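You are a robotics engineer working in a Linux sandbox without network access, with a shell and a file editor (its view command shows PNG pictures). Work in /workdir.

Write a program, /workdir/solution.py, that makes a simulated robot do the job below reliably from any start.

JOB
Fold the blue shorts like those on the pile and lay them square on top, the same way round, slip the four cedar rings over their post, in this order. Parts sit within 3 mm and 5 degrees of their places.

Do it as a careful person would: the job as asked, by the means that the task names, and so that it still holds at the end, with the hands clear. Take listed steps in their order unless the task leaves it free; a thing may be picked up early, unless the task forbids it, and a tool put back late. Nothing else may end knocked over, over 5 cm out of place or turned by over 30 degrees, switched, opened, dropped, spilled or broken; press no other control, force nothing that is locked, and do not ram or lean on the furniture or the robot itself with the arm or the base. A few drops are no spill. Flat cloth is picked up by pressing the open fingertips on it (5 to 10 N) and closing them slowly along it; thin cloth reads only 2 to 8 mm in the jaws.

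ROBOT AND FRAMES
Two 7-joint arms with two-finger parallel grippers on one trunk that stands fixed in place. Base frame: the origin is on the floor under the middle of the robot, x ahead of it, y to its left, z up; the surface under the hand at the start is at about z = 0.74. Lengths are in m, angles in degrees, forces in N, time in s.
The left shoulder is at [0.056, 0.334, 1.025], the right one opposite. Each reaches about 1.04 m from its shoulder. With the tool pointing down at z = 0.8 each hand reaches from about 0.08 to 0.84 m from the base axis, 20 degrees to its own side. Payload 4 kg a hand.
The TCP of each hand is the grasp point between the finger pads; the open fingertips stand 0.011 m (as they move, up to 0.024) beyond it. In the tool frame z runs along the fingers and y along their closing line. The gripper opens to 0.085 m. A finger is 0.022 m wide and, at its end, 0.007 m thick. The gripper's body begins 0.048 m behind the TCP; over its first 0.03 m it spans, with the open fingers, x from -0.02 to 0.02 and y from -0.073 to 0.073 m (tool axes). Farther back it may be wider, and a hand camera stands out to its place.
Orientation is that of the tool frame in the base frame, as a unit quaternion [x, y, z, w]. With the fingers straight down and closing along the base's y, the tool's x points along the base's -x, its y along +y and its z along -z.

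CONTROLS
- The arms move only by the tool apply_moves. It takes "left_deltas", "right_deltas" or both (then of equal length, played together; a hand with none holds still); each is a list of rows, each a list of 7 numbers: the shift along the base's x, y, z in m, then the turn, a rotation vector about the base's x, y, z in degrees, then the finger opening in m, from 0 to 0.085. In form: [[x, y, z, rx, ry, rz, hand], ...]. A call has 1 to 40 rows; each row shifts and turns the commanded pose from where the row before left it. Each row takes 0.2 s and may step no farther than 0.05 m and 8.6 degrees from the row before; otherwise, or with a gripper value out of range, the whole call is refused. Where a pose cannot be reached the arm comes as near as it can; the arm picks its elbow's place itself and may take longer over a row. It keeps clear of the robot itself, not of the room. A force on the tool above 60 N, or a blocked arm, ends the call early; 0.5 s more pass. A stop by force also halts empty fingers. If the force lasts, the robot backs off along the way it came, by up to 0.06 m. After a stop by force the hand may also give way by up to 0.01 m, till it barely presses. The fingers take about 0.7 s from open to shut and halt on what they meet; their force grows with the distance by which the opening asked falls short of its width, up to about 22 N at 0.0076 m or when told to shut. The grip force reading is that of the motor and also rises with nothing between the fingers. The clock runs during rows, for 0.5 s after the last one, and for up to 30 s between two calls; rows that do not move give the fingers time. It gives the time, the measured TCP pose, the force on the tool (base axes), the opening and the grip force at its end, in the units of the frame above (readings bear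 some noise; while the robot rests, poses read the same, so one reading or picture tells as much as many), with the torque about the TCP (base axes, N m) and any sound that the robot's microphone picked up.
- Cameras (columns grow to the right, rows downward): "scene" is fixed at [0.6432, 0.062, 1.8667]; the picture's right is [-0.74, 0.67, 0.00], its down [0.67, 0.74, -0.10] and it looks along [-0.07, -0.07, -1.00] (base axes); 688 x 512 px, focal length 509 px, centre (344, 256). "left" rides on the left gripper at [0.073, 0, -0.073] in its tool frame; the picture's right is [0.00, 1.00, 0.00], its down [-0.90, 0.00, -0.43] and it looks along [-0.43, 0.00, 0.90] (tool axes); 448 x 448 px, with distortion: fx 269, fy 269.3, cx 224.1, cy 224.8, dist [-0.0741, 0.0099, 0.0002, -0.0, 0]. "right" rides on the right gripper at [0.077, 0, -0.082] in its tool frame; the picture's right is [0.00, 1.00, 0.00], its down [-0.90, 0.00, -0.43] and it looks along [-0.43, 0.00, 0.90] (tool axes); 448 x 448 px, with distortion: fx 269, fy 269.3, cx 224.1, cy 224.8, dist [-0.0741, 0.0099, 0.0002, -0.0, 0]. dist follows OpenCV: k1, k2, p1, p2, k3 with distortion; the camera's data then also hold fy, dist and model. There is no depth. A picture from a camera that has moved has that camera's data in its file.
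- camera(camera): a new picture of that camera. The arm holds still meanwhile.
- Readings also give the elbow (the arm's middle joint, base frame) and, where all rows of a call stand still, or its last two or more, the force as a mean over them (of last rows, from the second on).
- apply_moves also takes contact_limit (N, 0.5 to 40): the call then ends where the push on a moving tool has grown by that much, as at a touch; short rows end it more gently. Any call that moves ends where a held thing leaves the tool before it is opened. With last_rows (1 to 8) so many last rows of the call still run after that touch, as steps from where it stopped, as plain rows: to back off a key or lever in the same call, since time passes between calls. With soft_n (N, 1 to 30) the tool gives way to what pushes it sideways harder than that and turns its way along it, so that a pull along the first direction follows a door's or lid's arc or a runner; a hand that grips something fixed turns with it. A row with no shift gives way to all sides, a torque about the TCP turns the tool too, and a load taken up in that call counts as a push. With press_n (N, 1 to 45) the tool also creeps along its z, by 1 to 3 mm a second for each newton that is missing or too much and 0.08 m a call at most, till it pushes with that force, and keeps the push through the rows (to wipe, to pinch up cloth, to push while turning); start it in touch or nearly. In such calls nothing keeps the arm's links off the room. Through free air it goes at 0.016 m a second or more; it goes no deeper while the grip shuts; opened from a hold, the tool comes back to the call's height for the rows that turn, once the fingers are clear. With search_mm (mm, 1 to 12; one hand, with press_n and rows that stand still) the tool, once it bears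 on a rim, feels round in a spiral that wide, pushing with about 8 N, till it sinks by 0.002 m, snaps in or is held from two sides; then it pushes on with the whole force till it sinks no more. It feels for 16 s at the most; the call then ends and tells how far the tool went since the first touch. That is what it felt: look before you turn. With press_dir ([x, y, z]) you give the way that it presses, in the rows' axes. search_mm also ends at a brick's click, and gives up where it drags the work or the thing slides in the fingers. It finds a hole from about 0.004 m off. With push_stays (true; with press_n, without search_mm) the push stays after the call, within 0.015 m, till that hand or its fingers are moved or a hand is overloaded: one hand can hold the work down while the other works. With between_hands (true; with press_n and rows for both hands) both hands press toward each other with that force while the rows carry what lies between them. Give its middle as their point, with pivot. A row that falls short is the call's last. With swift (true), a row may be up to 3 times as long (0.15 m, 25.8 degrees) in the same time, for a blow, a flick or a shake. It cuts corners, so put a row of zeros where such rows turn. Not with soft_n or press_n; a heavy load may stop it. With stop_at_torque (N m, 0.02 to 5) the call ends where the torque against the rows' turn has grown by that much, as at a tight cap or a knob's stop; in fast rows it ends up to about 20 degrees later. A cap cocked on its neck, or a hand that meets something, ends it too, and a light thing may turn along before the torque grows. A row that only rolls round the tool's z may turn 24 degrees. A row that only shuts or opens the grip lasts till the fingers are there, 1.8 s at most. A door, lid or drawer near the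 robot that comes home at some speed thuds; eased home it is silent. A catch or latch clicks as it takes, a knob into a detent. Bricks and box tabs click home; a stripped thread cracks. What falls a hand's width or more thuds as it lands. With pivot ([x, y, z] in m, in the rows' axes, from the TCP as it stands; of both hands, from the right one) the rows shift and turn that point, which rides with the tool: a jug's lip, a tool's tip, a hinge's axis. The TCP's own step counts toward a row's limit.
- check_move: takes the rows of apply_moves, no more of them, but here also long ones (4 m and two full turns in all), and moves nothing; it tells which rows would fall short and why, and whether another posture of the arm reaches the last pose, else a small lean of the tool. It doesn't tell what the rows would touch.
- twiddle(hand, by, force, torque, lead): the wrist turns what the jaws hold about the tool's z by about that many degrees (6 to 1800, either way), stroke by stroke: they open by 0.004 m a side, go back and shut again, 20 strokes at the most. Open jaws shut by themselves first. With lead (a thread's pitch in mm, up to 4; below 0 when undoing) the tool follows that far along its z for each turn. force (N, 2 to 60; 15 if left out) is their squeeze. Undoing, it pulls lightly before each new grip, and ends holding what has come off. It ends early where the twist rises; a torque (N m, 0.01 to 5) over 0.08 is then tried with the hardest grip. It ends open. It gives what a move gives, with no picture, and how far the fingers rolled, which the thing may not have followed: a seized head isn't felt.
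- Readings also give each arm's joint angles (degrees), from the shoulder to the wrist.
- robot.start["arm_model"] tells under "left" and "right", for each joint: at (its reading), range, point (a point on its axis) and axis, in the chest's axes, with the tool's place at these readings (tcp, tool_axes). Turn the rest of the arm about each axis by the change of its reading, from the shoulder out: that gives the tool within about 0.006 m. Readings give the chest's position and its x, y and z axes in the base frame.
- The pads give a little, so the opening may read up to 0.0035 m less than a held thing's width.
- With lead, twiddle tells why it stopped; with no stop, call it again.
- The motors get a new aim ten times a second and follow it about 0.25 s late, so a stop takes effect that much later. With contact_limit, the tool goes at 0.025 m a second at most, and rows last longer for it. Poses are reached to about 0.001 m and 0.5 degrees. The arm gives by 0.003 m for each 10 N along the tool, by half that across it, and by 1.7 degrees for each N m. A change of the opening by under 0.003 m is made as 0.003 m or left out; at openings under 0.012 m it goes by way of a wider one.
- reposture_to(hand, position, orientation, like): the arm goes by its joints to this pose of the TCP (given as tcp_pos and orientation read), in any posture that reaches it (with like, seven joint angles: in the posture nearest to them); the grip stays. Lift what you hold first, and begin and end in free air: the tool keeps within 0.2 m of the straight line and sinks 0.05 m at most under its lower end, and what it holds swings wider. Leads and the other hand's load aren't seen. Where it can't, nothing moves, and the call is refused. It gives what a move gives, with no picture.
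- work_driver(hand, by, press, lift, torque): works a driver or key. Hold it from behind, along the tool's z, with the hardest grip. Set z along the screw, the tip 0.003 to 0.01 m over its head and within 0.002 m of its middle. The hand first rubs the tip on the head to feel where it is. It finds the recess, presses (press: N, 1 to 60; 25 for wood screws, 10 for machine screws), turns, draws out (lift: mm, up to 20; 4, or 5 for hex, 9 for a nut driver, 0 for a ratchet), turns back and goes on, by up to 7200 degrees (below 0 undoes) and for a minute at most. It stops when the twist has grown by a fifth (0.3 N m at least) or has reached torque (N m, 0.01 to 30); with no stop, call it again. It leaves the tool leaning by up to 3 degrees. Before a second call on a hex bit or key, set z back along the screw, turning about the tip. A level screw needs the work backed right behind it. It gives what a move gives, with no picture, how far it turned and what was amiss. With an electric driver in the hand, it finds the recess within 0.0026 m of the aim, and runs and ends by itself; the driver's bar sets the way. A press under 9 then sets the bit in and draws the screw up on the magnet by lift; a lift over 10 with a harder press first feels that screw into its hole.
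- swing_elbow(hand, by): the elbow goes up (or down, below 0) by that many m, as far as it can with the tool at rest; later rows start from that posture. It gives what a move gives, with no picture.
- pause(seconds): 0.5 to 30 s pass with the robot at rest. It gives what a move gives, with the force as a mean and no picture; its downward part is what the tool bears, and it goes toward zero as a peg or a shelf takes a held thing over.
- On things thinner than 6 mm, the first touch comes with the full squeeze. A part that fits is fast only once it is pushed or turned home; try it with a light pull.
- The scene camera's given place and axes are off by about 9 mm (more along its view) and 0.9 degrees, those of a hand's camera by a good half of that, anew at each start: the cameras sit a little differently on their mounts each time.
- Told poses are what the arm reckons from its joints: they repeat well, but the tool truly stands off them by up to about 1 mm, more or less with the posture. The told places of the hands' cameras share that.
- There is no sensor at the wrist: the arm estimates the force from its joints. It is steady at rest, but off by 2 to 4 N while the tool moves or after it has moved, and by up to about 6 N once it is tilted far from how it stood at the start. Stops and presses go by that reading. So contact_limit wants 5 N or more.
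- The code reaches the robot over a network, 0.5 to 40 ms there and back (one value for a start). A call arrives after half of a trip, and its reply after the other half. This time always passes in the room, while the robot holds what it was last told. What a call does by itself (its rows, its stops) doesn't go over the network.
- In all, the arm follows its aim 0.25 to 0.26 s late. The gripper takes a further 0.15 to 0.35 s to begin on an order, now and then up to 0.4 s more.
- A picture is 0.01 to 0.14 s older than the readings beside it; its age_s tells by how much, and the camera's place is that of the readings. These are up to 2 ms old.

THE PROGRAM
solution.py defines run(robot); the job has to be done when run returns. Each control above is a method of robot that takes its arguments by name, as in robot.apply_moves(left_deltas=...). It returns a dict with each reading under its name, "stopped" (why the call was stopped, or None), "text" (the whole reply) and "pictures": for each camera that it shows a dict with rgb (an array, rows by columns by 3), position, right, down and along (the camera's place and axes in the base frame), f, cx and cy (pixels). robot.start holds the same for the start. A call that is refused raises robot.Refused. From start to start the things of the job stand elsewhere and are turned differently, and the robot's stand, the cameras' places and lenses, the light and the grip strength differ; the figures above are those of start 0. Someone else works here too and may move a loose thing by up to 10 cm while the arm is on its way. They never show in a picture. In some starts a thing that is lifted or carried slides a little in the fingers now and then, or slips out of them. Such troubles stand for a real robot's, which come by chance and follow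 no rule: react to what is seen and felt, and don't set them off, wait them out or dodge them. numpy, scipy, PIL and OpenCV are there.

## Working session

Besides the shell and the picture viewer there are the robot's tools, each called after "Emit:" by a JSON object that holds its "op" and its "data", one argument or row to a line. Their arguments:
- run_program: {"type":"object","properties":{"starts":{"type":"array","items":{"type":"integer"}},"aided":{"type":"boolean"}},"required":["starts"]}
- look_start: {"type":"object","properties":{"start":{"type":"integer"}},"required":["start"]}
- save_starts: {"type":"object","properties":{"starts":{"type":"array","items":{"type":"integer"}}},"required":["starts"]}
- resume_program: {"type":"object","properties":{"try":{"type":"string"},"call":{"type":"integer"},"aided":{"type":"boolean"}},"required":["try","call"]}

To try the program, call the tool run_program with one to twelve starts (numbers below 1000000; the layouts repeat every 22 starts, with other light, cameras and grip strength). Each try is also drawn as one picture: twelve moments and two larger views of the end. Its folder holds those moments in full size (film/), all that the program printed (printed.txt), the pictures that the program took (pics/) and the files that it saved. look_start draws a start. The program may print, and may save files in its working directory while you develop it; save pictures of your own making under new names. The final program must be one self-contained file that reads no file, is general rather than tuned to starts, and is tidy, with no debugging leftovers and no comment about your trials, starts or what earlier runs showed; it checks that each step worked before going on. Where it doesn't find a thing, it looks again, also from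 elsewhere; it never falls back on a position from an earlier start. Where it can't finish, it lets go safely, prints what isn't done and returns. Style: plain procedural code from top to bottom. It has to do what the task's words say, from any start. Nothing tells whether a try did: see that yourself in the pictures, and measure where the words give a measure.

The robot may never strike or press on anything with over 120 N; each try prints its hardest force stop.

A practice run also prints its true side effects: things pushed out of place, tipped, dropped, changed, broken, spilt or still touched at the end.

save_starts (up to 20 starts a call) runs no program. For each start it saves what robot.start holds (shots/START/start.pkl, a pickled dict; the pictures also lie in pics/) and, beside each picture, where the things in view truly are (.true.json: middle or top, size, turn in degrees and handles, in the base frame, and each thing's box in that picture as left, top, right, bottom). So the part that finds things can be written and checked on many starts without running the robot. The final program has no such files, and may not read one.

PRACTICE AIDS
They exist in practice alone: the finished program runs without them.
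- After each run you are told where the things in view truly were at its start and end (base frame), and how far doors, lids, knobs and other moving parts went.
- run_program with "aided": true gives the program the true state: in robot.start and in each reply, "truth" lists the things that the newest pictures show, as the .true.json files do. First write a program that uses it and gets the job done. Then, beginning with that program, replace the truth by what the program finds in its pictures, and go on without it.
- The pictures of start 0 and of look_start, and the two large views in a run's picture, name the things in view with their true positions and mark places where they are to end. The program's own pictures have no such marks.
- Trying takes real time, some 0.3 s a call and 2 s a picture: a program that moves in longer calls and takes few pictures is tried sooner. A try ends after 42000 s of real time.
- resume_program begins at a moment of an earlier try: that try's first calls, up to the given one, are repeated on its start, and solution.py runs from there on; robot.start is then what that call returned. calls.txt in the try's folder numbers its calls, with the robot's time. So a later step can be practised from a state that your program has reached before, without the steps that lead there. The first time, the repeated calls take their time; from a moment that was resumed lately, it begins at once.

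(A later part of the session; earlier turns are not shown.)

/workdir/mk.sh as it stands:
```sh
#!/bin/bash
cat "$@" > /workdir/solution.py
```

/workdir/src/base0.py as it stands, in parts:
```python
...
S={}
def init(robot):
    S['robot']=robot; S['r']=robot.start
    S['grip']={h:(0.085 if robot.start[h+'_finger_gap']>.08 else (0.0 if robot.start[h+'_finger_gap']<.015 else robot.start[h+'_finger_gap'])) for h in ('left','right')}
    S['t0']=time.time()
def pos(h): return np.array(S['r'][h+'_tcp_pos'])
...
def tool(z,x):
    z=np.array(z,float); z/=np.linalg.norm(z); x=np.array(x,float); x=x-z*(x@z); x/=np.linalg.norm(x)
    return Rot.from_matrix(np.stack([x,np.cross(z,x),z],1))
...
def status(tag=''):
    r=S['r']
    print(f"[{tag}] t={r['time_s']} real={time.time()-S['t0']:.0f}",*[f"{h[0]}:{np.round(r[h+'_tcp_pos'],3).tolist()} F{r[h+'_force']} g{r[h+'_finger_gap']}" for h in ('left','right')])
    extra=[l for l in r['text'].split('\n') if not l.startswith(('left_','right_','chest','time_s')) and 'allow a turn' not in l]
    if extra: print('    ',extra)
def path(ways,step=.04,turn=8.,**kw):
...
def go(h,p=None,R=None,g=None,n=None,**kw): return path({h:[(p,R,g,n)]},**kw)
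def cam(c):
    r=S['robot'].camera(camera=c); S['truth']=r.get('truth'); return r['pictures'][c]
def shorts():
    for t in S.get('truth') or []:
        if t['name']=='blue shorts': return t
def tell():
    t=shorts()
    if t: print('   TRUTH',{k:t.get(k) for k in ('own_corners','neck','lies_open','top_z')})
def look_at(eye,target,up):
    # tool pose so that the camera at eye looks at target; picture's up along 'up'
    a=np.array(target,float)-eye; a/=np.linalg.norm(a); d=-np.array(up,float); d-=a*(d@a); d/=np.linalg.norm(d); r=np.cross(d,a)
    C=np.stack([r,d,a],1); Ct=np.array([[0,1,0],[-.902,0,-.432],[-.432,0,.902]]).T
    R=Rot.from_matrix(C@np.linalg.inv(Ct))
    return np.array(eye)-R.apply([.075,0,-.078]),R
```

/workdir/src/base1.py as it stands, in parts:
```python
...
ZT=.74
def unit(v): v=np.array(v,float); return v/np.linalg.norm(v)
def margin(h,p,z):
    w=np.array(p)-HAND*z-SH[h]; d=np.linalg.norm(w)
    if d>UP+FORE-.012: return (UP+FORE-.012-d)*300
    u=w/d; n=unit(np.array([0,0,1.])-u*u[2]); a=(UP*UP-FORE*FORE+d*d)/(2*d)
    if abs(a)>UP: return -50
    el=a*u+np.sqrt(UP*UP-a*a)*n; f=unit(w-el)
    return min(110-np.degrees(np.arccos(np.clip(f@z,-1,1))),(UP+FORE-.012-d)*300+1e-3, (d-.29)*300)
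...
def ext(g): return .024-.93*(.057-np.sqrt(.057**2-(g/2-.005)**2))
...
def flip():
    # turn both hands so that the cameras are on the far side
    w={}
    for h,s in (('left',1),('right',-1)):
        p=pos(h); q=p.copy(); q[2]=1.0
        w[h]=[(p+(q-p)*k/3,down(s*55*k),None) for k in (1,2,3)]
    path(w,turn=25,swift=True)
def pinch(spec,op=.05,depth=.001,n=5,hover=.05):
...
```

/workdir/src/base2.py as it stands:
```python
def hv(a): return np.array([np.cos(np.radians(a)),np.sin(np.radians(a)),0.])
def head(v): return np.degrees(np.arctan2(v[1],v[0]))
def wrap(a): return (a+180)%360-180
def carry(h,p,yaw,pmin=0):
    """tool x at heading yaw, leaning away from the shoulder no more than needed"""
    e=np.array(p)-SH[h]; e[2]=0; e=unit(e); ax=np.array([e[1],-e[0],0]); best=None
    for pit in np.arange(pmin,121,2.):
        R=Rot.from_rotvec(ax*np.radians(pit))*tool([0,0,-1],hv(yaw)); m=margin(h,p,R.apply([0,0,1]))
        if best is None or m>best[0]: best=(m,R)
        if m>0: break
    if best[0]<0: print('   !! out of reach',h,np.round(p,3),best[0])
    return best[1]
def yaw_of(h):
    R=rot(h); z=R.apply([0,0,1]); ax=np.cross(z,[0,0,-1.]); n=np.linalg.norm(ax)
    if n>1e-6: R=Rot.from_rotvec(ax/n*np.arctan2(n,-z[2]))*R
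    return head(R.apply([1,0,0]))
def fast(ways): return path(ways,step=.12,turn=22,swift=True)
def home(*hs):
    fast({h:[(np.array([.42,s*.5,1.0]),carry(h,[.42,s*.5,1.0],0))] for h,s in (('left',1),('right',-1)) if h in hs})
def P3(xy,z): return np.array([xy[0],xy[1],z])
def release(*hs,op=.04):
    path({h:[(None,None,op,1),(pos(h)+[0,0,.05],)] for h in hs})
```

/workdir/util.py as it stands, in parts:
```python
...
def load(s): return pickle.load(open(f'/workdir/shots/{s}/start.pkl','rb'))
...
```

```bash
cd /workdir; cat > src/e9.py <<'E'
import os
def proj(p,P):
    d=np.asarray(P,float)-p['position']; z=d@p['along']
    return np.stack([p['cx']+p['f']*(d@p['right'])/z,p['cy']+p['f']*(d@p['down'])/z],-1)
def samp(p,P):
    uv=proj(p,P+S['off']).astype(np.float32)-.5
    if uv.ndim==2: return cv2.remap(np.asarray(p['rgb']),uv[None,:,0],uv[None,:,1],cv2.INTER_LINEAR)[0].astype(float)
    return cv2.remap(np.asarray(p['rgb']),uv[...,0],uv[...,1],cv2.INTER_LINEAR).astype(float)
def blue(p,P):
    c=samp(p,P); return (c[...,2]-c[...,0])/(c.sum(-1)+20)>.1
def calib(p):
    S['off']=np.zeros(3); o=[]
    g=np.arange(-.075,.075,.002); X,Y=np.meshgrid(g,g)
    for t in S['truth']:
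        if t['name'] in ('cedar ring','ring post'):
            c=samp(p,np.dstack([X+t['centre'][0],Y+t['centre'][1],X*0+.752])); m=(c[...,0]-c[...,2])/(c.sum(-1)+20)>.2
            if m.sum()>150: o.append([X[m].mean(),Y[m].mean(),0])
    S['off']=np.median(o,0); print('off',np.round(o,3).tolist())
def look():
    p=cam('scene'); tell(); t=shorts(); return p,np.array(t['own_corners']),np.array(t['neck']),np.array(t['centre'])
def away(*hs): fast({h:[(np.array([.36,s*.46,.98]),carry(h,[.36,s*.46,.98],0))] for h,s in (('left',1),('right',-1)) if h in hs})
def two(pts,y0,**kw):
    W={'left':[],'right':[]}
    for l,r in pts:
        a=head(np.array(l)-r)
        W['left'].append((np.array(l),carry('left',l,y0['left']+a))); W['right'].append((np.array(r),carry('right',r,y0['right']+a)))
    return path(W,**{'step':.05,**kw})
def pair(c,a,sep): return np.array(c)+hv(a)*sep/2,np.array(c)-hv(a)*sep/2
def rel():
    a=head(pos('left')-pos('right')); return {h:yaw_of(h)-a for h in ('left','right')}
def shake(d):
    S['r']=S['robot'].apply_moves(swift=True,**{h+'_deltas':[[*map(float,np.array(d)*k),0,0,0,0] for k in (1,0,-1,0,1,0,-1,0)] for h in ('left','right')})
def spread(a,b,mode,cl=(90,90)):
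    pinch({'left':(a,cl[0]),'right':(b,cl[1])},op=.05)
    sep=np.linalg.norm(pos('left')-pos('right')); sep=min(max(sep,.28),.5); a0=head(pos('left')-pos('right')); c0=(pos('left')+pos('right'))/2
    if a0<-90: a0+=360
    y0={'left':-90,'right':-90}; W={h:[(P3(pos(h),.92),carry(h,P3(pos(h),.92),0))] for h in y0}
    for h,p,q in zip(y0,pair(P3(c0,1.1),(a0+90)/2,sep),pair([.72,0,1.25],90,sep)): W[h]+=[(p,carry(h,p,0)),(q,carry(h,q,0))]
    path(W,step=.05); status('up')
    if mode==2: shake([0,0,-.07])
    if mode>=1:
        two([pair([.72,0,1.25],90,.56)],y0,contact_limit=7); sep=np.linalg.norm(pos('left')-pos('right'))-.02; status('taut'); print('sep',sep)
    look()
    two([pair([.92,0,1.2],90,sep),pair([.72,0,.95],90,sep),pair([.53,0,.79],90,sep)],y0); release('left','right',op=.05); away('left','right')
def sweep2(h,edge,inward,xdir,bite=.04,tilt=6):
    op=bite+.02; d=unit(P3(inward,0)); t=np.radians(tilt); z=d*np.sin(t)-np.array([0,0,np.cos(t)])
    xd=np.array([-d[1],d[0],0]); xd=xd if xd@np.array(xdir)>0 else -xd
    R=tool(z,xd); y=d*np.cos(t)+np.array([0,0,np.sin(t)])
    def at(g): return P3(edge,ZT-.0005)+d*(bite-g)+y*(g/2+.004)-d*.004-z*ext(g)
    print('  sweep margin',margin(h,at(op)+[0,0,.04],z))
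    path({h:[(at(op)+[0,0,.04],R,op),(at(op)+[0,0,.008],R,op,2),(at(op),R,op,1)]},step=.05); status('pressed')
    path({h:[(at(g),R,g) for g in np.linspace(op,.014,4)[1:]]+[(None,None,0,1)]}); status('swept')
def ipair(p,N,O):
    a=unit(P3((O[0]+O[1])/2-N,0)); b=np.array([-a[1],a[0],0]); N=P3(N,.745)
    L=np.arange(.3,.5,.002); ends=[L[np.nonzero(blue(p,N+L[:,None]*a+b*s))[0][-1]] for s in (-.09,.09)]; e=min(ends)-.022
    s=np.arange(-.07,.07,.001); gap=s[~blue(p,N+a*e+s[:,None]*b)]; print('ends',ends,'gap',(gap.min(),gap.max()) if len(gap) else None)
    return N+a*e+b*(gap.mean() if len(gap) else 0)
def centre_lay():
    y0=rel(); L=np.linalg.norm((pos('left')-pos('right'))[:2])-.008; l,r=pos('left'),pos('right')
    pts=[(P3(l,.9),P3(r,.88)),(P3(l,1.07),P3(r,1.02))]
    for x,zl,zr in ((.52,1.07,1.02),(.56,1.02,.97),(.66,.91,.88),(.78,.778,.778)): pts.append((np.array([x,-.12+L,zl]),np.array([x,-.12,zr])))
    two(pts[:3],y0); status('hang'); look(); two(pts[3:],y0); status('folded'); release('left','right',op=.05); away('left','right')
def run(robot):
    init(robot); k=int(os.getcwd().split('start')[-1])//22
    mode,F,G,bite=[(0,1,1,.04),(1,1,2,.04),(2,3,1,.04),(0,3,2,.05),(1,4,1,.04),(2,4,2,.04),(1,5,1,.05),(2,5,2,.04),(1,1,1,.05),(1,3,1,.03),(0,5,1,.03),(2,1,2,.04)][k%12]
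    print('VARIANT',mode,F,G,bite)
    flip(); away('left','right'); p,O,N,Cn=look(); calib(p)
    spread([.553,.024],[.816,-.072],mode)
    for it in range(3):
        p,O,N,Cn=look()
        if np.linalg.norm(O[2]-O[3])>.27 and O[2:,2].max()<.772: break
        a,b=sorted(O[:2],key=lambda q:-q[1]); spread((a+unit(Cn-a)*.02)[:2],(b+unit(Cn-b)*.02)[:2],1)
    W1,W2=sorted(O[2:],key=lambda q:q[1]+.3*q[0]); u=unit(P3(W2-W1,0)); d=np.array([-u[1],u[0],0]); hd=head(u); print('body side',d@(Cn-N))
    u1,u2=unit(P3(N-W1,0)),unit(P3(N-W2,0))
    pinch({'left':((W2+u2*.02+d*.016)[:2],max(hd,45)),'right':((W1+u1*.02+d*.016)[:2],hd)},op=.04)
    sep=.303; c1=np.array([.745,-.12,.774]); dl=hv(90); y0=rel(); c0=(pos('left')+pos('right'))/2; s0=min(sep,np.linalg.norm(pos('left')-pos('right')))
    two([pair(P3(c0,.92),hd,s0),pair([.70,.08,1.15],hd/2,sep),pair(c1+dl*.33+[0,0,.48],0,sep)],y0); status('hang')
    if k%2: shake([0,.05,0])
    look()
    two([pair(c1+dl*a+[0,0,z],0,sep) for a,z in ((.5,.46),(.44,.41),(.30,.28),(.15,.12),(0,0))],y0); status('laid')
    if F in (1,3): release('left','right'); away('left','right')
    elif F==4: release('right'); away('right')
    else: release('left'); away('left')
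    p,O,N,Cn=look(); On,Of=sorted(O[:2],key=lambda p:p[0]); Wn,Wf=sorted(O[2:],key=lambda p:p[0])
    def arc(h,a,b,yaw): return [(x,carry(h,x,yaw)) for x in [P3(a+(b-a)*f,.768+.01*f+hg*np.linalg.norm((b-a)[:2])) for f,hg in ((.1,.12),(.3,.29),(.5,.42),(.7,.29),(.9,.11),(1,0))]]
    if F==1:
        a=Of+[-.015,-.016,0]; b=P3([2*N[0]-a[0],a[1]],0); w=Wf+[-.015,.02,0]; w2=P3([2*N[0]-w[0],w[1]],0)
        pinch({'left':(a,90),'right':(w,90)},op=.04,depth=-.0005)
        path({'left':arc('left',a,b,yaw_of('left')),'right':arc('right',w,w2,yaw_of('right'))},step=.05); release('left','right'); away('left','right'); look()
        W={}
        for h,f in (('left',.75),('right',.15)):
            q=w2+(b-w2)*f; R=tool([0,0,-1],[1,0,0]); z=.749+.024
            W[h]=[(P3(q+[.10,0,0],z+.04),R,0),(P3(q+[.10,0,0],z),R,0,2),(P3(q+[-.06,0,0],z),R,0,6),(P3(q+[-.07,0,0],z+.05),R,0)]
        path(W,step=.05); status('wiped'); away('left','right')
    if F==3:
        I=ipair(p,N,O); sweep2('right',N,I-N,[1,0,0],bite=bite-.005,tilt=3); pinch({'left':(I,head(I-N)+90)},op=.085,depth=.001,hover=.03); centre_lay()
    if F==4:
        a=pos('left'); path({'left':arc('left',a,a-[sep+.005,0,0],yaw_of('left'))},step=.05); release('left'); away('left')
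    if F==5:
        I=ipair(p,N,O); pinch({'left':(I,head(I-N)+90)},op=.085,depth=.001,hover=.03); go('left',pos('left')+[0,0,.03])
        a=pos('right'); path({'right':arc('right',a,a+[sep+.005,0,0],yaw_of('right'))},step=.05); release('right'); away('right')
        p,O,N,Cn=look(); pinch({'right':(N+[.012,.018,0],0)},op=.05,depth=0); centre_lay()
    p,O,N,Cn=look()
    Wm=(O[2]+O[3])/2; e=unit(P3(Wm-N,0)); dd=np.array([e[1],-e[0],0]); print('half waist',np.linalg.norm(Wm-N),'chirality',dd@(Cn-N))
    A=hv(-9.5); Bv=hv(-99.5); K=np.array([.724,-.245,0])
    def slay(Lh,zs): return [(a,zs+h+.022) for a,h in ((.25,Lh+.03),(.22,Lh-.01),(.10,Lh-.04),(-.045,Lh-.198),(.05,Lh-.225),(.15,Lh-.32),(Lh-.186,.012))]
    if G==1:
        sweep2('right',N+e*.11,dd,[1,0,0],bite=bite); cam('right'); yw=yaw_of('right'); yp=yw+wrap(head(-A)-head(dd)); q=pos('right')
        W=[(x,carry('right',x,y)) for x,y in ((q+[0,.03,.12],yw),(q+[0,.05,.32],yw),(np.array([.76,-.15,1.26]),(yw+yp)/2))]
        T=[K+A*a+Bv*.115+[0,0,z] for a,z in slay(.46-bite,.772)]
        path({'right':W+[(T[0],carry('right',T[0],yp))]},step=.05); status('hang')
        go('left',[.5,.05,1.0],tool([.45,-.4,.45],[0,0,1])); cam('left'); look()
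        path({'right':[(x,carry('right',x,yp)) for x in T[1:4]]},step=.04); cam('left'); look()
        path({'right':[(x,carry('right',x,yp)) for x in T[4:]]},step=.04); status('onpile'); cam('left')
        path({'right':[(None,None,.06,1),(pos('right')+[.01,0,.06],)]}); away('right'); cam('left')
    else:
        pinch({'left':((N+e*.018+dd*.016)[:2],head(e)+20),'right':((Wm-e*.015+dd*.016)[:2],head(e))},op=.05,depth=0)
        y0=rel(); l,r=pos('left'),pos('right'); sep=np.linalg.norm((l-r)[:2]); c0=(l+r)/2; D=A*np.sin(.35)+Bv*np.cos(.35); K0=K-D*.42
        T=[pair(K0+A*a+Bv*.095+[0,0,z],80.5,sep) for a,z in slay(.435,.742)]
        two([pair(c0+[0,.03,.12],head(l-r),sep),pair(c0+[0,.08,.32],head(l-r),sep),pair([.72,.03,1.24],45,sep),T[0]],y0); status('hang'); look()
        two(T[1:],y0,step=.04); status('packet'); release('left','right',op=.05); away('left','right')
        p,O,N,Cn=look(); o=min(O[:2],key=lambda q:q[1]); s=o-A*.018-Bv*.018
        pinch({'right':(s[:2],head(Bv))},op=.05,depth=0); q=pos('right'); t=K+A*.168+Bv*.282; yw=yaw_of('right')
        path({'right':[(x,carry('right',x,yw)) for x in (q+D*.02+[0,0,.05],P3(t-D*.03,q[2]+.052),P3(t,q[2]+.034))]},step=.03); status('slid')
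        release('right',op=.05); away('right')
    look()
    P,R=look_at(np.array([.72,-.40,1.2]),[.76,-.40,.77],[1,0,0]); fast({'right':[(P,R,.085)]}); cam('right'); away('right')
E
./mk.sh src/base0.py src/base1.py src/base2.py src/e9.py; python3 -c "import ast;ast.parse(open('solution.py').read())"
cat > fake.py <<'E'
# dry run with a kinematic stand-in, to catch Python errors before a long batch
import sys,os,pickle,json,importlib.util,numpy as np,copy
from scipy.spatial.transform import Rotation as Rot
class Fake:
    class Refused(Exception): pass
    def __init__(s,st,truth=None):
        s.start=pickle.load(open(f'/workdir/shots/{st}/start.pkl','rb')); s.r={k:v for k,v in s.start.items() if k!='pictures'}; s.truth=truth; s.r['pictures']={}
    def apply_moves(s,left_deltas=None,right_deltas=None,swift=False,**kw):
        s.r=copy.deepcopy(s.r)
        if left_deltas and right_deltas: assert len(left_deltas)==len(right_deltas)
        for h,D in (('left',left_deltas),('right',right_deltas)):
            if not D: continue
            assert 1<=len(D)<=40
            for d in D:
                assert len(d)==7 and np.isfinite(d).all() and 0<=d[6]<=.085
                assert np.linalg.norm(d[:3])<=(.15 if swift else .05)+1e-9,d
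                assert np.linalg.norm(d[3:6])<=(25.8 if swift else 8.6),d
                s.r[h+'_tcp_pos']=list(np.array(s.r[h+'_tcp_pos'])+d[:3]); s.r[h+'_orientation']=list((Rot.from_rotvec(d[3:6],degrees=True)*Rot.from_quat(s.r[h+'_orientation'])).as_quat()); s.r[h+'_finger_gap']=max(d[6],.008)
            n=len(D)
        s.r['time_s']=round(s.r['time_s']+.5+.2*n,1); s.r['text']=''; return s.r
    def camera(s,camera): return {**s.r,'pictures':{camera:s.start['pictures'][camera]},'truth':s.truth}
if __name__=='__main__':
    T=json.load(open('/workdir/shots/11/pics/000_scene.true.json'))['things']
    T[0].update({'own_corners':[[1.003,0.315,0.742],[0.508,0.289,0.742],[0.591,-0.14,0.742],[0.924,-0.143,0.751]],'neck':[0.701,-0.139,0.742]})
    for k in range(12):
        d=f'/tmp/x_start{11+22*k}'; os.makedirs(d,exist_ok=True); os.chdir(d)
        sp=importlib.util.spec_from_file_location('s','/workdir/solution.py'); m=importlib.util.module_from_spec(sp); sp.loader.exec_module(m)
        m.blue=lambda p,P:np.ones(len(P),bool)
        m.run(Fake(11,T))
E
python3 fake.py 2>&1 | grep -v "TRUTH\|^\[\|^off" | head -90
```

```text
VARIANT 0 1 1 0.04
     ['']
     ['']
     ['']
body side 0.12786868492449874
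     ['']
     ['']
     ['']
     ['']
     ['']
     ['']
     ['']
half waist 0.056734028589551184 chirality -0.12725601672992096
  sweep margin -19.399714333981557
     ['']
     ['']
     ['']
     ['']
VARIANT 1 1 2 0.04
     ['']
     ['']
     ['']
     ['']
sep 0.54
body side 0.12786868492449874
     ['']
     ['']
     ['']
     ['']
     ['']
     ['']
     ['']
half waist 0.056734028589551184 chirality -0.12725601672992096
     ['']
     ['']
     ['']
     ['']
     ['']
     ['']
     ['']
VARIANT 2 3 1 0.04
     ['']
     ['']
     ['']
     ['']
sep 0.54
body side 0.12786868492449874
     ['']
     ['']
     ['']
     ['']
ends [np.float64(0.49800000000000016), np.float64(0.49800000000000016)] gap None
  sweep margin 15.117343591615032
     ['']
     ['']
     ['']
     ['']
     ['']
     ['']
half waist 0.056734028589551184 chirality -0.12725601672992096
  sweep margin -19.399714333981557
     ['']
     ['']
     ['']
     ['']
VARIANT 0 3 2 0.05
     ['']
     ['']
     ['']
body side 0.12786868492449874
     ['']
     ['']
     ['']
     ['']
ends [np.float64(0.49800000000000016), np.float64(0.49800000000000016)] gap None
  sweep margin 14.586638418388679
     ['']
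     ['']
     ['']
     ['']
     ['']
     ['']
half waist 0.056734028589551184 chirality -0.12725601672992096
     ['']
     ['']
     ['']
     ['']
     ['']
     ['']
     ['']
```

```bash
cd /workdir; python3 - <<'E'
s=open('src/e9.py').read()
s=s.replace("""    R=tool(z,xd); y=d*np.cos(t)+np.array([0,0,np.sin(t)])
    def at(g): return P3(edge,ZT-.0005)+d*(bite-g)+y*(g/2+.004)-d*.004-z*ext(g)
""","""    y=d*np.cos(t)+np.array([0,0,np.sin(t)]); z0=z
    for pit in np.radians(np.arange(0,60,2)):
        z=z0*np.cos(pit)+xd*np.sin(pit)
        if margin(h,P3(edge,.81)-xd*.02,z)>2: break
    R=tool(z,xd)
    def at(g): return P3(edge,ZT-.0005+.01*np.sin(pit))+d*(bite-g)+y*(g/2+.004)-d*.004-z*ext(g)+xd*.01*min(1,4*pit)
""")
open('src/e9.py','w').write(s)
s=open('src/base0.py').read()
s=s.replace("if not l.startswith((","if l and not l.startswith(('stops so far',")
open('src/base0.py','w').write(s)
E
./mk.sh src/base0.py src/base1.py src/base2.py src/e9.py; python3 fake.py 2>&1 | grep  "VARI\|!!\|margin\|Err\|Trace" | head -60
```

```text
VARIANT 0 1 1 0.04
  sweep margin -2.3088598865395715
VARIANT 1 1 2 0.04
VARIANT 2 3 1 0.04
  sweep margin 15.117343591615032
  sweep margin -2.3088598865395715
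VARIANT 0 3 2 0.05
  sweep margin 14.586638418388679
VARIANT 1 4 1 0.04
  sweep margin -2.3088598865395715
VARIANT 2 4 2 0.04
VARIANT 1 5 1 0.05
  sweep margin -1.8673778160762322
VARIANT 2 5 2 0.04
VARIANT 1 1 1 0.05
  sweep margin -1.8673778160762322
VARIANT 1 3 1 0.03
  sweep margin 15.65320031181126
  sweep margin -2.7709951009931344
VARIANT 0 5 1 0.03
  sweep margin -2.7709951009931344
VARIANT 2 1 2 0.04
```

Emit:
{"op": "run_program", "data": {
  "starts": [11,33,55,77,99,121,143,165,187,209,231,253],
  "aided": true
}}

```text
start 11: the program ran to its end; ended at 103 s after 47 calls; force stops 0; side effects: none; picture: runs/015_start11/film.png
truly, at the start (base frame, m): blue shorts middle [0.687, -0.011, 0.766], its own corners (two of the hem, then the upper outer ends) [[0.717, 0.064, 0.741], [0.719, -0.112, 0.741], [0.683, 0.0, 0.761], [0.713, 0.009, 0.768]], the middle of its top edge [0.73, 0.059, 0.764], 21% lying open; ring post middle [0.757, 0.383, 0.782], turned -147.0 degrees; cedar ring middle [0.489, 0.225, 0.747], turned -121.0 degrees; cedar ring middle [0.625, 0.481, 0.747], turned -3.0 degrees; cedar ring middle [0.537, -0.319, 0.747], turned -75.0 degrees; cedar ring middle [0.492, -0.492, 0.747], turned 117.0 degrees
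truly, at the end (base frame, m): blue shorts middle [0.878, -0.374, 0.791], its own corners (two of the hem, then the upper outer ends) [[0.995, -0.425, 0.741], [1.021, -0.452, 0.752], [0.969, -0.441, 0.791], [0.95, -0.475, 0.806]], the middle of its top edge [0.964, -0.294, 0.796], 19% lying open; ring post middle [0.757, 0.383, 0.782], turned -147.0 degrees; cedar ring middle [0.477, 0.228, 0.747], turned -127.0 degrees; cedar ring middle [0.625, 0.481, 0.747], turned -3.0 degrees; cedar ring middle [0.537, -0.319, 0.747], turned -75.0 degrees; cedar ring middle [0.492, -0.492, 0.747], turned 117.0 degrees
al=1072 l:[0.896, 0.217, 1.244] F[-2.5, 1.4, -2.4] g0.0048 r:[0.593, 0.206, 1.248] F[0.9, 0.0, -1.5] g0.0048
   TRUTH {'own_corners': [[0.955, 0.276, 0.804], [0.561, 0.236, 0.797], [0.599, 0.203, 1.229], [0.924, 0.215, 1.23]], 'neck': [0.769, 0.199, 1.223], 'lies_open': 0.17, 'top_z': 1.249}
[laid] t=41.9 real=1347 l:[0.896, -0.122, 0.778] F[-5.1, 0.7, 0.0] g0.0052 r:[0.593, -0.122, 0.774] F[2.7, -0.3, 0.1] g0.0048
   TRUTH {'own_corners': [[0.965, 0.298, 0.741], [0.587, 0.302, 0.742], [0.581, -0.137, 0.751], [0.936, -0.132, 0.75]], 'neck': [0.762, -0.14, 0.745], 'lies_open': 0.83, 'top_z': 0.78}
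[pressed] t=53.1 real=1487 l:[0.946, 0.282, 0.769] F[-1.2, 1.3, 4.8] g0.04 r:[0.916, -0.111, 0.767] F[-0.5, -0.7, 3.6] g0.04
[pinched] t=54.9 real=1541 l:[0.946, 0.278, 0.77] F[1.3, -0.7, 8.7] g0.0068 r:[0.916, -0.109, 0.768] F[-3.1, 1.2, 7.3] g0.0096
   TRUTH {'own_corners': [[0.616, 0.326, 0.755], [0.575, 0.299, 0.741], [0.57, -0.138, 0.75], [0.615, -0.137, 0.761]], 'neck': [0.753, -0.142, 0.742], 'lies_open': 0.5, 'top_z': 0.777}
[wiped] t=70.3 real=1913 l:[0.51, 0.184, 0.822] F[-0.4, -0.4, -0.8] g0.0 r:[0.527, -0.053, 0.822] F[-1.3, -1.0, 0.0] g0.0
   TRUTH {'own_corners': [[0.596, 0.279, 0.756], [0.565, 0.297, 0.741], [0.55, -0.138, 0.749], [0.512, -0.14, 0.749]], 'neck': [0.691, -0.143, 0.763], 'lies_open': 0.42, 'top_z': 0.79}
half waist 0.16066113406795052 chirality 0.22742893955784793
  sweep margin 50.4391800971762
[pressed] t=75.7 real=1951 l:[0.361, 0.459, 0.98] F[-0.2, 0.4, 0.1] g0.0 r:[0.581, -0.132, 0.762] F[-0.7, -0.8, 1.6] g0.06
[swept] t=77.5 real=2033 l:[0.361, 0.459, 0.981] F[-0.3, 0.4, 0.1] g0.0 r:[0.584, -0.108, 0.771] F[-0.5, 0.0, 10.8] g0.0104
[hang] t=82.5 real=2190 l:[0.361, 0.459, 0.98] F[-1.2, 0.1, -0.6] g0.0 r:[0.949, -0.403, 1.238] F[-2.1, -0.1, -0.6] g0.0084
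   TRUTH {'own_corners': [[0.986, -0.42, 0.753], [0.984, -0.449, 0.762], [0.972, -0.439, 1.242], [0.926, -0.466, 1.23]], 'neck': [0.997, -0.312, 1.218], 'lies_open': 0.08, 'top_z': 1.244}
   TRUTH {'own_corners': [[0.987, -0.423, 0.743], [1.001, -0.453, 0.758], [0.681, -0.371, 1.007], [0.679, -0.417, 1.012]], 'neck': [0.728, -0.286, 0.987], 'lies_open': 0.24, 'top_z': 1.023}
[onpile] t=91.8 real=2446 l:[0.41, 0.316, 0.989] F[0.1, 0.7, 0.4] g0.0 r:[0.937, -0.397, 0.814] F[-5.0, 0.3, 9.9] g0.008
   TRUTH {'own_corners': [[0.995, -0.425, 0.741], [1.021, -0.452, 0.752], [0.969, -0.441, 0.791], [0.95, -0.475, 0.806]], 'neck': [0.964, -0.294, 0.796], 'lies_open': 0.19, 'top_z': 0.838}

start 33: the program ran to its end; ended at 125 s after 47 calls; force stops 0; side effects: none; picture: runs/015_start33/film.png
truly, at the start (base frame, m): blue shorts middle [0.687, -0.011, 0.766], its own corners (two of the hem, then the upper outer ends) [[0.717, 0.064, 0.741], [0.719, -0.112, 0.741], [0.683, 0.0, 0.761], [0.713, 0.009, 0.768]], the middle of its top edge [0.73, 0.059, 0.764], 21% lying open; ring post middle [0.757, 0.383, 0.782], turned -147.0 degrees; cedar ring middle [0.489, 0.225, 0.747], turned -121.0 degrees; cedar ring middle [0.625, 0.481, 0.747], turned -3.0 degrees; cedar ring middle [0.537, -0.319, 0.747], turned -75.0 degrees; cedar ring middle [0.492, -0.492, 0.747], turned 117.0 degrees
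truly, at the end (base frame, m): blue shorts middle [0.85, -0.395, 0.784], its own corners (two of the hem, then the upper outer ends) [[0.755, -0.35, 0.808], [0.855, -0.25, 0.741], [0.968, -0.269, 0.794], [0.964, -0.377, 0.776]], the middle of its top edge [0.999, -0.444, 0.774], 34% lying open; ring post middle [0.757, 0.383, 0.782], turned -147.0 degrees; cedar ring middle [0.489, 0.225, 0.747], turned -121.0 degrees; cedar ring middle [0.625, 0.481, 0.747], turned -3.0 degrees; cedar ring middle [0.537, -0.319, 0.747], turned -75.0 degrees; cedar ring middle [0.492, -0.492, 0.747], turned 117.0 degrees
927, -0.13, 0.756]], 'neck': [0.989, 0.006, 0.742], 'lies_open': 0.35, 'top_z': 0.795}
[wiped] t=70.2 real=1675 l:[0.772, 0.366, 0.894] F[-0.5, -1.1, 0.8] g0.0167 r:[0.737, -0.098, 0.888] F[-1.4, -0.5, 0.2] g0.0167
     ['left hand out of reach, approached as far as the arm can: row 11 (row 11: joint 4 at its end (1 is at the shoulder); short by 0.03 m and 0.0 degrees)']
   TRUTH {'own_corners': [[0.884, 0.326, 0.756], [0.86, 0.065, 0.741], [1.075, 0.159, 0.753], [0.927, -0.13, 0.756]], 'neck': [0.989, 0.006, 0.742], 'lies_open': 0.35, 'top_z': 0.795}
half waist 0.01930025906561869 chirality -0.15858075749408826
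   !! out of reach left [1.013 0.003 0.81 ] -5.3639921913415485
   !! out of reach right [ 0.998 -0.007  0.81 ] -70.03214743574877
[pressed] t=80.4 real=1702 l:[0.869, 0.104, 0.839] F[0.1, -1.6, -0.3] g0.0405 r:[0.833, -0.114, 0.852] F[-2.8, -0.3, -1.6] g0.04
     ['right hand out of reach, approached as far as the arm can: row 16 (row 16: joint 4 at its end (1 is at the shoulder); short by 0.041 m and 4.0 degrees)']
[pinched] t=81.8 real=1706 l:[0.89, 0.089, 0.826] F[-0.3, -1.1, -0.5] g0.0405 r:[0.834, -0.113, 0.851] F[-3.3, -0.6, -1.5] g0.04
     ['right hand out of reach, approached as far as the arm can: row 1 (row 1: joint 4 at its end (1 is at the shoulder); short by 0.034 m and 3.0 degrees)']
[hang] t=88.8 real=1724 l:[0.896, 0.136, 1.228] F[-0.1, -1.9, -0.9] g0.0 r:[0.859, -0.07, 1.229] F[-0.1, -0.1, -0.3] g0.0
   TRUTH {'own_corners': [[0.884, 0.326, 0.756], [0.86, 0.065, 0.741], [1.075, 0.159, 0.753], [0.927, -0.13, 0.756]], 'neck': [0.989, 0.006, 0.742], 'lies_open': 0.35, 'top_z': 0.795}
[packet] t=94.0 real=1774 l:[0.894, 0.138, 0.778] F[0.3, -0.4, 1.0] g0.0 r:[0.861, -0.07, 0.779] F[-0.6, -0.7, 0.2] g0.0
   TRUTH {'own_corners': [[0.882, 0.316, 0.757], [0.864, 0.065, 0.741], [1.078, 0.158, 0.753], [0.928, -0.13, 0.754]], 'neck': [0.991, 0.006, 0.742], 'lies_open': 0.34, 'top_z': 0.797}
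[pressed] t=108.3 real=2113 l:[0.36, 0.459, 0.98] F[-0.3, 0.0, 0.2] g0.05 r:[0.84, 0.089, 0.767] F[-3.5, -1.2, 5.1] g0.0505
[pinched] t=109.8 real=2167 l:[0.36, 0.459, 0.98] F[-0.3, 0.0, 0.2] g0.05 r:[0.838, 0.092, 0.769] F[-1.8, 1.1, 8.0] g0.0065
[slid] t=115.5 real=2357 l:[0.359, 0.459, 0.98] F[-1.4, 0.2, 0.6] g0.05 r:[0.844, -0.553, 0.803] F[-3.7, 6.3, 9.7] g0.0049
   TRUTH {'own_corners': [[0.755, -0.35, 0.808], [0.855, -0.25, 0.741], [0.968, -0.269, 0.794], [0.964, -0.377, 0.776]], 'neck': [0.999, -0.444, 0.774], 'lies_open': 0.34, 'top_z': 0.829}

start 55: the program crashed; ended at 52 s after 21 calls; force stops 0; side effects: none; picture: runs/015_start55/film.png
truly, at the start (base frame, m): blue shorts middle [0.687, -0.011, 0.766], its own corners (two of the hem, then the upper outer ends) [[0.717, 0.064, 0.741], [0.719, -0.112, 0.741], [0.683, 0.0, 0.761], [0.713, 0.009, 0.768]], the middle of its top edge [0.73, 0.06, 0.764], 21% lying open; ring post middle [0.757, 0.383, 0.782], turned -147.0 degrees; cedar ring middle [0.489, 0.226, 0.747], turned -121.0 degrees; cedar ring middle [0.625, 0.482, 0.747], turned -3.0 degrees; cedar ring middle [0.537, -0.319, 0.747], turned -75.0 degrees; cedar ring middle [0.492, -0.492, 0.747], turned 117.0 degrees
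truly, at the end (base frame, m): blue shorts middle [0.897, 0.303, 0.768], its own corners (two of the hem, then the upper outer ends) [[0.822, 0.204, 0.745], [0.985, 0.195, 0.744], [0.819, 0.374, 0.747], [0.891, 0.437, 0.747]], the middle of its top edge [0.881, 0.405, 0.756], 19% lying open; ring post middle [0.757, 0.383, 0.782], turned -147.0 degrees; cedar ring middle [0.489, 0.226, 0.747], turned -121.0 degrees; cedar ring middle [0.625, 0.482, 0.747], turned -3.0 degrees; cedar ring middle [0.537, -0.319, 0.747], turned -75.0 degrees; cedar ring middle [0.492, -0.492, 0.747], turned 117.0 degrees
-0.143, 1.241] F[0.0, 1.7, -0.6] g0.0068
[taut] t=23.0 real=668 l:[0.719, 0.21, 1.246] F[0.0, -3.4, 0.3] g0.0056 r:[0.719, -0.212, 1.245] F[1.2, 3.8, 0.0] g0.0072
     ["stopped in row 2 (right hand): the force on the tool changed by as much as was asked; the commanded pose now lies on the row's line, as far along as the tool got"]
sep 0.40200125592230174
   TRUTH {'own_corners': [[0.773, 0.273, 1.093], [0.743, -0.228, 1.079], [0.691, -0.166, 1.039], [0.715, 0.019, 0.872]], 'neck': [0.724, -0.12, 0.962], 'lies_open': 0.13, 'top_z': 1.248}
   TRUTH {'own_corners': [[0.661, 0.289, 0.741], [0.609, -0.264, 0.745], [0.638, -0.184, 0.741], [0.874, -0.009, 0.753]], 'neck': [0.756, -0.152, 0.743], 'lies_open': 0.61, 'top_z': 0.796}
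body side 0.17644054222690334
[pressed] t=36.9 real=1157 l:[0.85, -0.008, 0.767] F[-0.9, 0.7, 7.2] g0.0413 r:[0.648, -0.166, 0.768] F[-1.0, -1.0, 11.8] g0.0408
[pinched] t=38.4 real=1287 l:[0.848, -0.011, 0.769] F[-3.3, 0.6, 9.1] g0.0088 r:[0.649, -0.167, 0.769] F[0.9, -1.2, 16.0] g0.0096
[hang] t=43.4 real=1568 l:[0.875, 0.208, 1.236] F[-25.2, -1.1, 3.6] g0.0088 r:[0.608, 0.201, 1.242] F[24.5, -1.3, -2.3] g0.0048
   TRUTH {'own_corners': [[0.902, 0.274, 0.792], [0.553, 0.238, 0.798], [0.639, 0.153, 1.145], [0.894, 0.197, 1.224]], 'neck': [0.718, 0.176, 1.185], 'lies_open': 0.16, 'top_z': 1.236}
[laid] t=46.6 real=1654 l:[0.908, 0.3, 1.248] F[-0.2, 0.6, 1.5] g0.0084 r:[0.584, 0.302, 1.242] F[2.6, -0.7, 1.8] g0.0
     ['stopped in row 3 (right hand): the held thing left the tool; the commanded pose is now the measured one']
   TRUTH {'own_corners': [[0.822, 0.204, 0.745], [0.985, 0.195, 0.744], [0.819, 0.374, 0.747], [0.891, 0.437, 0.747]], 'neck': [0.881, 0.405, 0.756], 'lies_open': 0.19, 'top_z': 0.846}
Traceback (most recent call last):
  File "solution.py", line 246, in run
    I=ipair(p,N,O); sweep2('right',N,I-N,[1,0,0],bite=bite-.005,tilt=3); pinch({'left':(I,head(I-N)+90)},op=.085,depth=.001,hover=.03); centre_lay()
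  File "solution.py", line 205, in ipair
    L=np.arange(.3,.5,.002); ends=[L[np.nonzero(blue(p,N+L[:,None]*a+b*s))[0][-1]] for s in (-.09,.09)]; e=min(ends)-.022
                                     ~~~~~~~~~~~~~~~~~~~~~~~~~~~~~~~~~~~~~~~~^^^^
IndexError: index -1 is out of bounds for axis 0 with size 0

start 77: the program ran to its end; ended at 125 s after 47 calls; force stops 0; side effects: none; picture: runs/015_start77/film.png
truly, at the start (base frame, m): blue shorts middle [0.687, -0.011, 0.766], its own corners (two of the hem, then the upper outer ends) [[0.717, 0.064, 0.741], [0.719, -0.112, 0.741], [0.683, 0.0, 0.761], [0.713, 0.009, 0.768]], the middle of its top edge [0.73, 0.059, 0.764], 21% lying open; ring post middle [0.757, 0.383, 0.782], turned -147.0 degrees; cedar ring middle [0.489, 0.225, 0.747], turned -121.0 degrees; cedar ring middle [0.625, 0.481, 0.747], turned -3.0 degrees; cedar ring middle [0.537, -0.319, 0.747], turned -75.0 degrees; cedar ring middle [0.492, -0.492, 0.747], turned 117.0 degrees
truly, at the end (base frame, m): blue shorts middle [0.776, -0.238, 0.765], its own corners (two of the hem, then the upper outer ends) [[0.879, 0.068, 0.758], [0.86, -0.513, 0.776], [0.603, -0.264, 0.741], [0.7, -0.235, 0.741]], the middle of its top edge [0.766, -0.206, 0.752], 57% lying open; ring post middle [0.757, 0.383, 0.782], turned -147.0 degrees; cedar ring middle [0.479, 0.217, 0.747], turned -140.0 degrees; cedar ring middle [0.625, 0.481, 0.747], turned -3.0 degrees; cedar ring middle [0.537, -0.319, 0.747], turned -75.0 degrees; cedar ring middle [0.492, -0.492, 0.747], turned 117.0 degrees
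521, -0.121, 1.018] F[0.5, 0.1, -2.1] g0.006
   TRUTH {'own_corners': [[0.532, 0.276, 0.81], [0.504, 0.314, 0.802], [0.499, -0.146, 0.842], [0.541, -0.176, 0.893]], 'neck': [0.514, -0.122, 0.995], 'lies_open': 0.18, 'top_z': 1.064}
[folded] t=70.8 real=2177 l:[0.779, 0.23, 0.778] F[1.0, -1.3, 0.2] g0.004 r:[0.779, -0.121, 0.778] F[0.8, 0.9, -0.6] g0.006
   TRUTH {'own_corners': [[0.631, 0.276, 0.741], [0.548, 0.313, 0.742], [0.598, -0.148, 0.741], [0.712, -0.176, 0.741]], 'neck': [0.775, -0.133, 0.755], 'lies_open': 0.47, 'top_z': 0.787}
half waist 0.12424572427250766 chirality 0.2043830822935206
[pressed] t=81.9 real=2263 l:[0.758, -0.108, 0.768] F[-3.8, 18.5, 8.3] g0.0501 r:[0.671, -0.159, 0.764] F[1.1, -19.7, 6.3] g0.0497
[pinched] t=82.7 real=2286 l:[0.758, -0.11, 0.77] F[-1.9, 1.3, 3.4] g0.0393 r:[0.673, -0.16, 0.765] F[0.5, -1.2, 1.0] g0.04
     ['stopped in row 2 (left hand): the arm was blocked (hand on the other arm); the commanded pose is now the measured one']
[hang] t=84.6 real=2309 l:[0.763, -0.081, 0.857] F[0.5, -1.3, 0.2] g0.0 r:[0.67, -0.141, 0.851] F[-0.9, -0.1, 0.7] g0.0
     ['stopped in row 3 (left hand): the held thing left the tool; the commanded pose is now the measured one']
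   TRUTH {'own_corners': [[0.631, 0.276, 0.741], [0.548, 0.313, 0.742], [0.598, -0.149, 0.741], [0.712, -0.175, 0.742]], 'neck': [0.777, -0.135, 0.752], 'lies_open': 0.47, 'top_z': 0.783}
[packet] t=90.6 real=2330 l:[0.607, 0.139, 1.006] F[-5.9, 12.0, -12.5] g0.0 r:[0.587, 0.024, 1.014] F[6.5, -13.8, 12.9] g0.0
     ['left hand out of reach, approached as far as the arm can: row 21 (row 21: the arm would meet the other arm; short by 0.021 m and 3.0 degrees)']
   TRUTH {'own_corners': [[0.631, 0.276, 0.741], [0.548, 0.313, 0.742], [0.598, -0.149, 0.741], [0.712, -0.175, 0.742]], 'neck': [0.777, -0.135, 0.752], 'lies_open': 0.47, 'top_z': 0.783}
   !! out of reach right [0.616 0.297 0.81 ] -4.642072224693861
[pressed] t=104.3 real=2381 l:[0.358, 0.442, 0.991] F[0.6, -0.5, 1.4] g0.0504 r:[0.598, 0.3, 0.763] F[-0.9, 1.3, 6.0] g0.0504
[pinched] t=105.5 real=2406 l:[0.358, 0.442, 0.992] F[0.9, -0.6, 1.3] g0.0504 r:[0.601, 0.298, 0.764] F[0.3, 0.1, 6.9] g0.0029
[slid] t=113.7 real=2612 l:[0.358, 0.442, 0.991] F[0.9, -1.2, 1.2] g0.0504 r:[0.844, -0.547, 0.802] F[-3.8, 7.6, 13.3] g0.0032
   TRUTH {'own_corners': [[0.879, 0.068, 0.758], [0.86, -0.513, 0.776], [0.603, -0.264, 0.741], [0.7, -0.235, 0.741]], 'neck': [0.766, -0.206, 0.752], 'lies_open': 0.57, 'top_z': 0.821}

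start 99: the program ran to its end; ended at 93 s after 43 calls; force stops 0; side effects: none; picture: runs/015_start99/film.png
truly, at the start (base frame, m): blue shorts middle [0.687, -0.011, 0.766], its own corners (two of the hem, then the upper outer ends) [[0.717, 0.064, 0.741], [0.719, -0.112, 0.741], [0.683, 0.0, 0.761], [0.713, 0.009, 0.768]], the middle of its top edge [0.73, 0.06, 0.764], 21% lying open; ring post middle [0.757, 0.383, 0.782], turned -147.0 degrees; cedar ring middle [0.489, 0.226, 0.747], turned -121.0 degrees; cedar ring middle [0.625, 0.482, 0.747], turned -3.0 degrees; cedar ring middle [0.537, -0.319, 0.747], turned -75.0 degrees; cedar ring middle [0.492, -0.492, 0.747], turned 117.0 degrees
truly, at the end (base frame, m): blue shorts middle [0.867, -0.371, 0.79], its own corners (two of the hem, then the upper outer ends) [[0.967, -0.432, 0.797], [0.875, -0.252, 0.76], [0.738, -0.447, 0.797], [0.91, -0.389, 0.827]], the middle of its top edge [0.901, -0.427, 0.795], 23% lying open; ring post middle [0.757, 0.383, 0.782], turned -147.0 degrees; cedar ring middle [0.475, 0.218, 0.747], turned -151.0 degrees; cedar ring middle [0.625, 0.482, 0.747], turned -3.0 degrees; cedar ring middle [0.537, -0.319, 0.747], turned -75.0 degrees; cedar ring middle [0.492, -0.492, 0.747], turned 117.0 degrees
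neck': [0.727, -0.074, 0.923], 'lies_open': 0.14, 'top_z': 1.247}
   TRUTH {'own_corners': [[0.686, 0.295, 0.742], [0.627, -0.256, 0.749], [0.717, -0.257, 0.748], [0.9, 0.055, 0.755]], 'neck': [0.817, -0.099, 0.744], 'lies_open': 0.64, 'top_z': 0.793}
body side 0.1866392690653286
[pressed] t=33.4 real=887 l:[0.874, 0.047, 0.768] F[1.8, 0.2, 3.8] g0.0389 r:[0.715, -0.234, 0.765] F[-0.1, -2.2, 4.0] g0.0416
[pinched] t=34.8 real=976 l:[0.874, 0.044, 0.769] F[-1.9, -0.3, 7.7] g0.0076 r:[0.715, -0.23, 0.767] F[2.3, 2.9, 4.9] g0.0164
[hang] t=40.6 real=1334 l:[0.894, 0.215, 1.249] F[-4.9, 0.3, -0.7] g0.0061 r:[0.593, 0.206, 1.25] F[4.7, -0.6, 0.1] g0.0044
   TRUTH {'own_corners': [[0.958, 0.313, 0.807], [0.556, 0.184, 0.801], [0.603, 0.207, 1.231], [0.919, 0.21, 1.234]], 'neck': [0.769, 0.203, 1.228], 'lies_open': 0.17, 'top_z': 1.256}
[laid] t=45.5 real=1569 l:[0.894, -0.123, 0.772] F[-6.7, 0.8, 1.1] g0.0048 r:[0.597, -0.117, 0.777] F[7.5, -0.5, -1.2] g0.0032
   TRUTH {'own_corners': [[1.017, 0.311, 0.742], [0.534, 0.292, 0.742], [0.592, -0.128, 0.75], [0.919, -0.135, 0.757]], 'neck': [0.774, -0.137, 0.743], 'lies_open': 0.87, 'top_z': 0.773}
   TRUTH {'own_corners': [[1.0, 0.058, 0.743], [0.534, 0.293, 0.742], [0.572, -0.125, 0.745], [0.594, -0.129, 0.764]], 'neck': [0.728, -0.137, 0.764], 'lies_open': 0.65, 'top_z': 0.782}
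half waist 0.14565455708627864 chirality 0.19446911195086633
  sweep margin 39.23978233286532
[pressed] t=62.9 real=1965 l:[0.362, 0.459, 0.98] F[0.8, 0.3, -0.8] g0.0407 r:[0.619, -0.122, 0.763] F[0.3, -0.5, 2.3] g0.0615
[swept] t=65.1 real=2064 l:[0.362, 0.459, 0.98] F[1.0, 0.3, -0.6] g0.0407 r:[0.622, -0.099, 0.77] F[0.0, -3.0, 11.8] g0.0111
[hang] t=70.9 real=2250 l:[0.362, 0.459, 0.98] F[2.7, 1.1, 0.6] g0.0407 r:[0.949, -0.399, 1.238] F[-0.1, -0.3, -0.7] g0.0092
   TRUTH {'own_corners': [[1.025, -0.428, 0.824], [0.876, -0.25, 0.758], [0.919, -0.4, 0.998], [0.921, -0.405, 1.223]], 'neck': [0.959, -0.433, 1.182], 'lies_open': 0.13, 'top_z': 1.246}
   TRUTH {'own_corners': [[0.951, -0.428, 0.814], [0.876, -0.25, 0.758], [0.72, -0.445, 0.78], [0.624, -0.371, 1.001]], 'neck': [0.68, -0.393, 0.953], 'lies_open': 0.28, 'top_z': 1.027}
[onpile] t=80.6 real=2519 l:[0.411, 0.314, 0.988] F[1.6, 1.0, -0.1] g0.0407 r:[0.936, -0.397, 0.81] F[-3.9, -0.8, 5.1] g0.004
   TRUTH {'own_corners': [[0.967, -0.432, 0.797], [0.875, -0.252, 0.76], [0.738, -0.447, 0.797], [0.91, -0.389, 0.827]], 'neck': [0.901, -0.427, 0.795], 'lies_open': 0.23, 'top_z': 0.841}

start 121: the program ran to its end; ended at 107 s after 43 calls; force stops 0; side effects: none; picture: runs/015_start121/film.png
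truly, at the start (base frame, m): blue shorts middle [0.687, -0.011, 0.766], its own corners (two of the hem, then the upper outer ends) [[0.717, 0.064, 0.741], [0.719, -0.112, 0.741], [0.683, 0.0, 0.761], [0.713, 0.009, 0.768]], the middle of its top edge [0.73, 0.059, 0.764], 21% lying open; ring post middle [0.757, 0.383, 0.782], turned -147.0 degrees; cedar ring middle [0.489, 0.225, 0.747], turned -121.0 degrees; cedar ring middle [0.625, 0.481, 0.747], turned -3.0 degrees; cedar ring middle [0.537, -0.319, 0.747], turned -75.0 degrees; cedar ring middle [0.492, -0.492, 0.747], turned 117.0 degrees
truly, at the end (base frame, m): blue shorts middle [0.787, -0.467, 0.766], its own corners (two of the hem, then the upper outer ends) [[0.69, -0.341, 0.744], [0.854, -0.548, 0.763], [0.861, -0.469, 0.76], [0.838, -0.557, 0.758]], the middle of its top edge [0.922, -0.547, 0.773], 21% lying open; ring post middle [0.757, 0.383, 0.782], turned -147.0 degrees; cedar ring middle [0.489, 0.225, 0.747], turned -121.0 degrees; cedar ring middle [0.625, 0.481, 0.747], turned -3.0 degrees; cedar ring middle [0.537, -0.319, 0.747], turned -75.0 degrees; cedar ring middle [0.492, -0.492, 0.747], turned 117.0 degrees
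:[0.609, 0.199, 1.244] F[24.3, -1.1, -1.8] g0.0036
   TRUTH {'own_corners': [[0.88, 0.306, 0.797], [0.578, 0.227, 0.815], [0.649, 0.205, 1.122], [0.902, 0.25, 1.233]], 'neck': [0.727, 0.24, 1.175], 'lies_open': 0.12, 'top_z': 1.245}
[laid] t=49.9 real=1638 l:[0.91, -0.044, 0.836] F[0.7, 0.6, 1.5] g0.0026 r:[0.574, -0.034, 0.837] F[2.4, 0.2, -0.3] g0.0
     ['stopped in row 17 (right hand): the held thing left the tool; the commanded pose is now the measured one']
   TRUTH {'own_corners': [[0.889, 0.396, 0.752], [0.517, 0.372, 0.742], [0.66, -0.026, 0.754], [0.929, -0.056, 0.819]], 'neck': [0.819, 0.011, 0.741], 'lies_open': 0.62, 'top_z': 0.83}
   TRUTH {'own_corners': [[0.929, 0.257, 0.753], [0.517, 0.372, 0.742], [0.643, -0.032, 0.747], [0.605, -0.051, 0.759]], 'neck': [0.782, -0.002, 0.759], 'lies_open': 0.48, 'top_z': 0.802}
half waist 0.16297315729898593 chirality 0.1588608343987981
[pressed] t=67.0 real=2043 l:[0.768, 0.014, 0.771] F[7.3, 9.0, 8.4] g0.0502 r:[0.638, -0.027, 0.766] F[-0.8, -9.8, 10.4] g0.0508
[pinched] t=69.4 real=2141 l:[0.762, 0.003, 0.77] F[-0.1, 7.9, 14.1] g0.0073 r:[0.637, -0.018, 0.772] F[-1.7, -6.6, 16.2] g0.0106
[hang] t=70.1 real=2169 l:[0.757, 0.014, 0.79] F[5.2, 4.4, -6.5] g0.0069 r:[0.633, -0.01, 0.793] F[-1.7, -6.6, 6.1] g0.0083
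     ['right hand out of reach, approached as far as the arm can: row 1 (row 1: the arm would meet the other arm; short by 0.009 m and 0.0 degrees)']
   TRUTH {'own_corners': [[0.929, 0.244, 0.753], [0.517, 0.372, 0.742], [0.638, -0.019, 0.761], [0.616, -0.03, 0.766]], 'neck': [0.767, -0.004, 0.786], 'lies_open': 0.46, 'top_z': 0.804}
[packet] t=77.5 real=2365 l:[0.888, 0.09, 0.787] F[-0.7, 2.1, 1.1] g0.0063 r:[0.865, -0.029, 0.776] F[0.0, 0.8, 3.0] g0.0059
   TRUTH {'own_corners': [[0.594, 0.087, 0.745], [0.858, 0.062, 0.741], [0.797, 0.142, 0.764], [0.892, -0.066, 0.749]], 'neck': [0.917, 0.098, 0.769], 'lies_open': 0.28, 'top_z': 0.807}
[pressed] t=89.2 real=2453 l:[0.361, 0.46, 0.981] F[-0.8, 0.7, -0.8] g0.0495 r:[0.833, 0.086, 0.767] F[-2.8, -1.4, 6.3] g0.0508
[pinched] t=90.9 real=2490 l:[0.361, 0.46, 0.981] F[-0.7, 0.7, -0.8] g0.0495 r:[0.833, 0.086, 0.77] F[-3.4, -3.1, 12.6] g0.0096
[slid] t=96.6 real=2718 l:[0.361, 0.46, 0.981] F[-0.2, 0.8, -1.1] g0.0495 r:[0.842, -0.552, 0.798] F[2.1, 4.8, 5.9] g0.0076
   TRUTH {'own_corners': [[0.69, -0.341, 0.744], [0.854, -0.548, 0.763], [0.861, -0.469, 0.76], [0.838, -0.557, 0.758]], 'neck': [0.922, -0.547, 0.773], 'lies_open': 0.21, 'top_z': 0.823}

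start 143: the program crashed; ended at 55 s after 46 calls; force stops 0; side effects: none; picture: runs/015_start143/film.png
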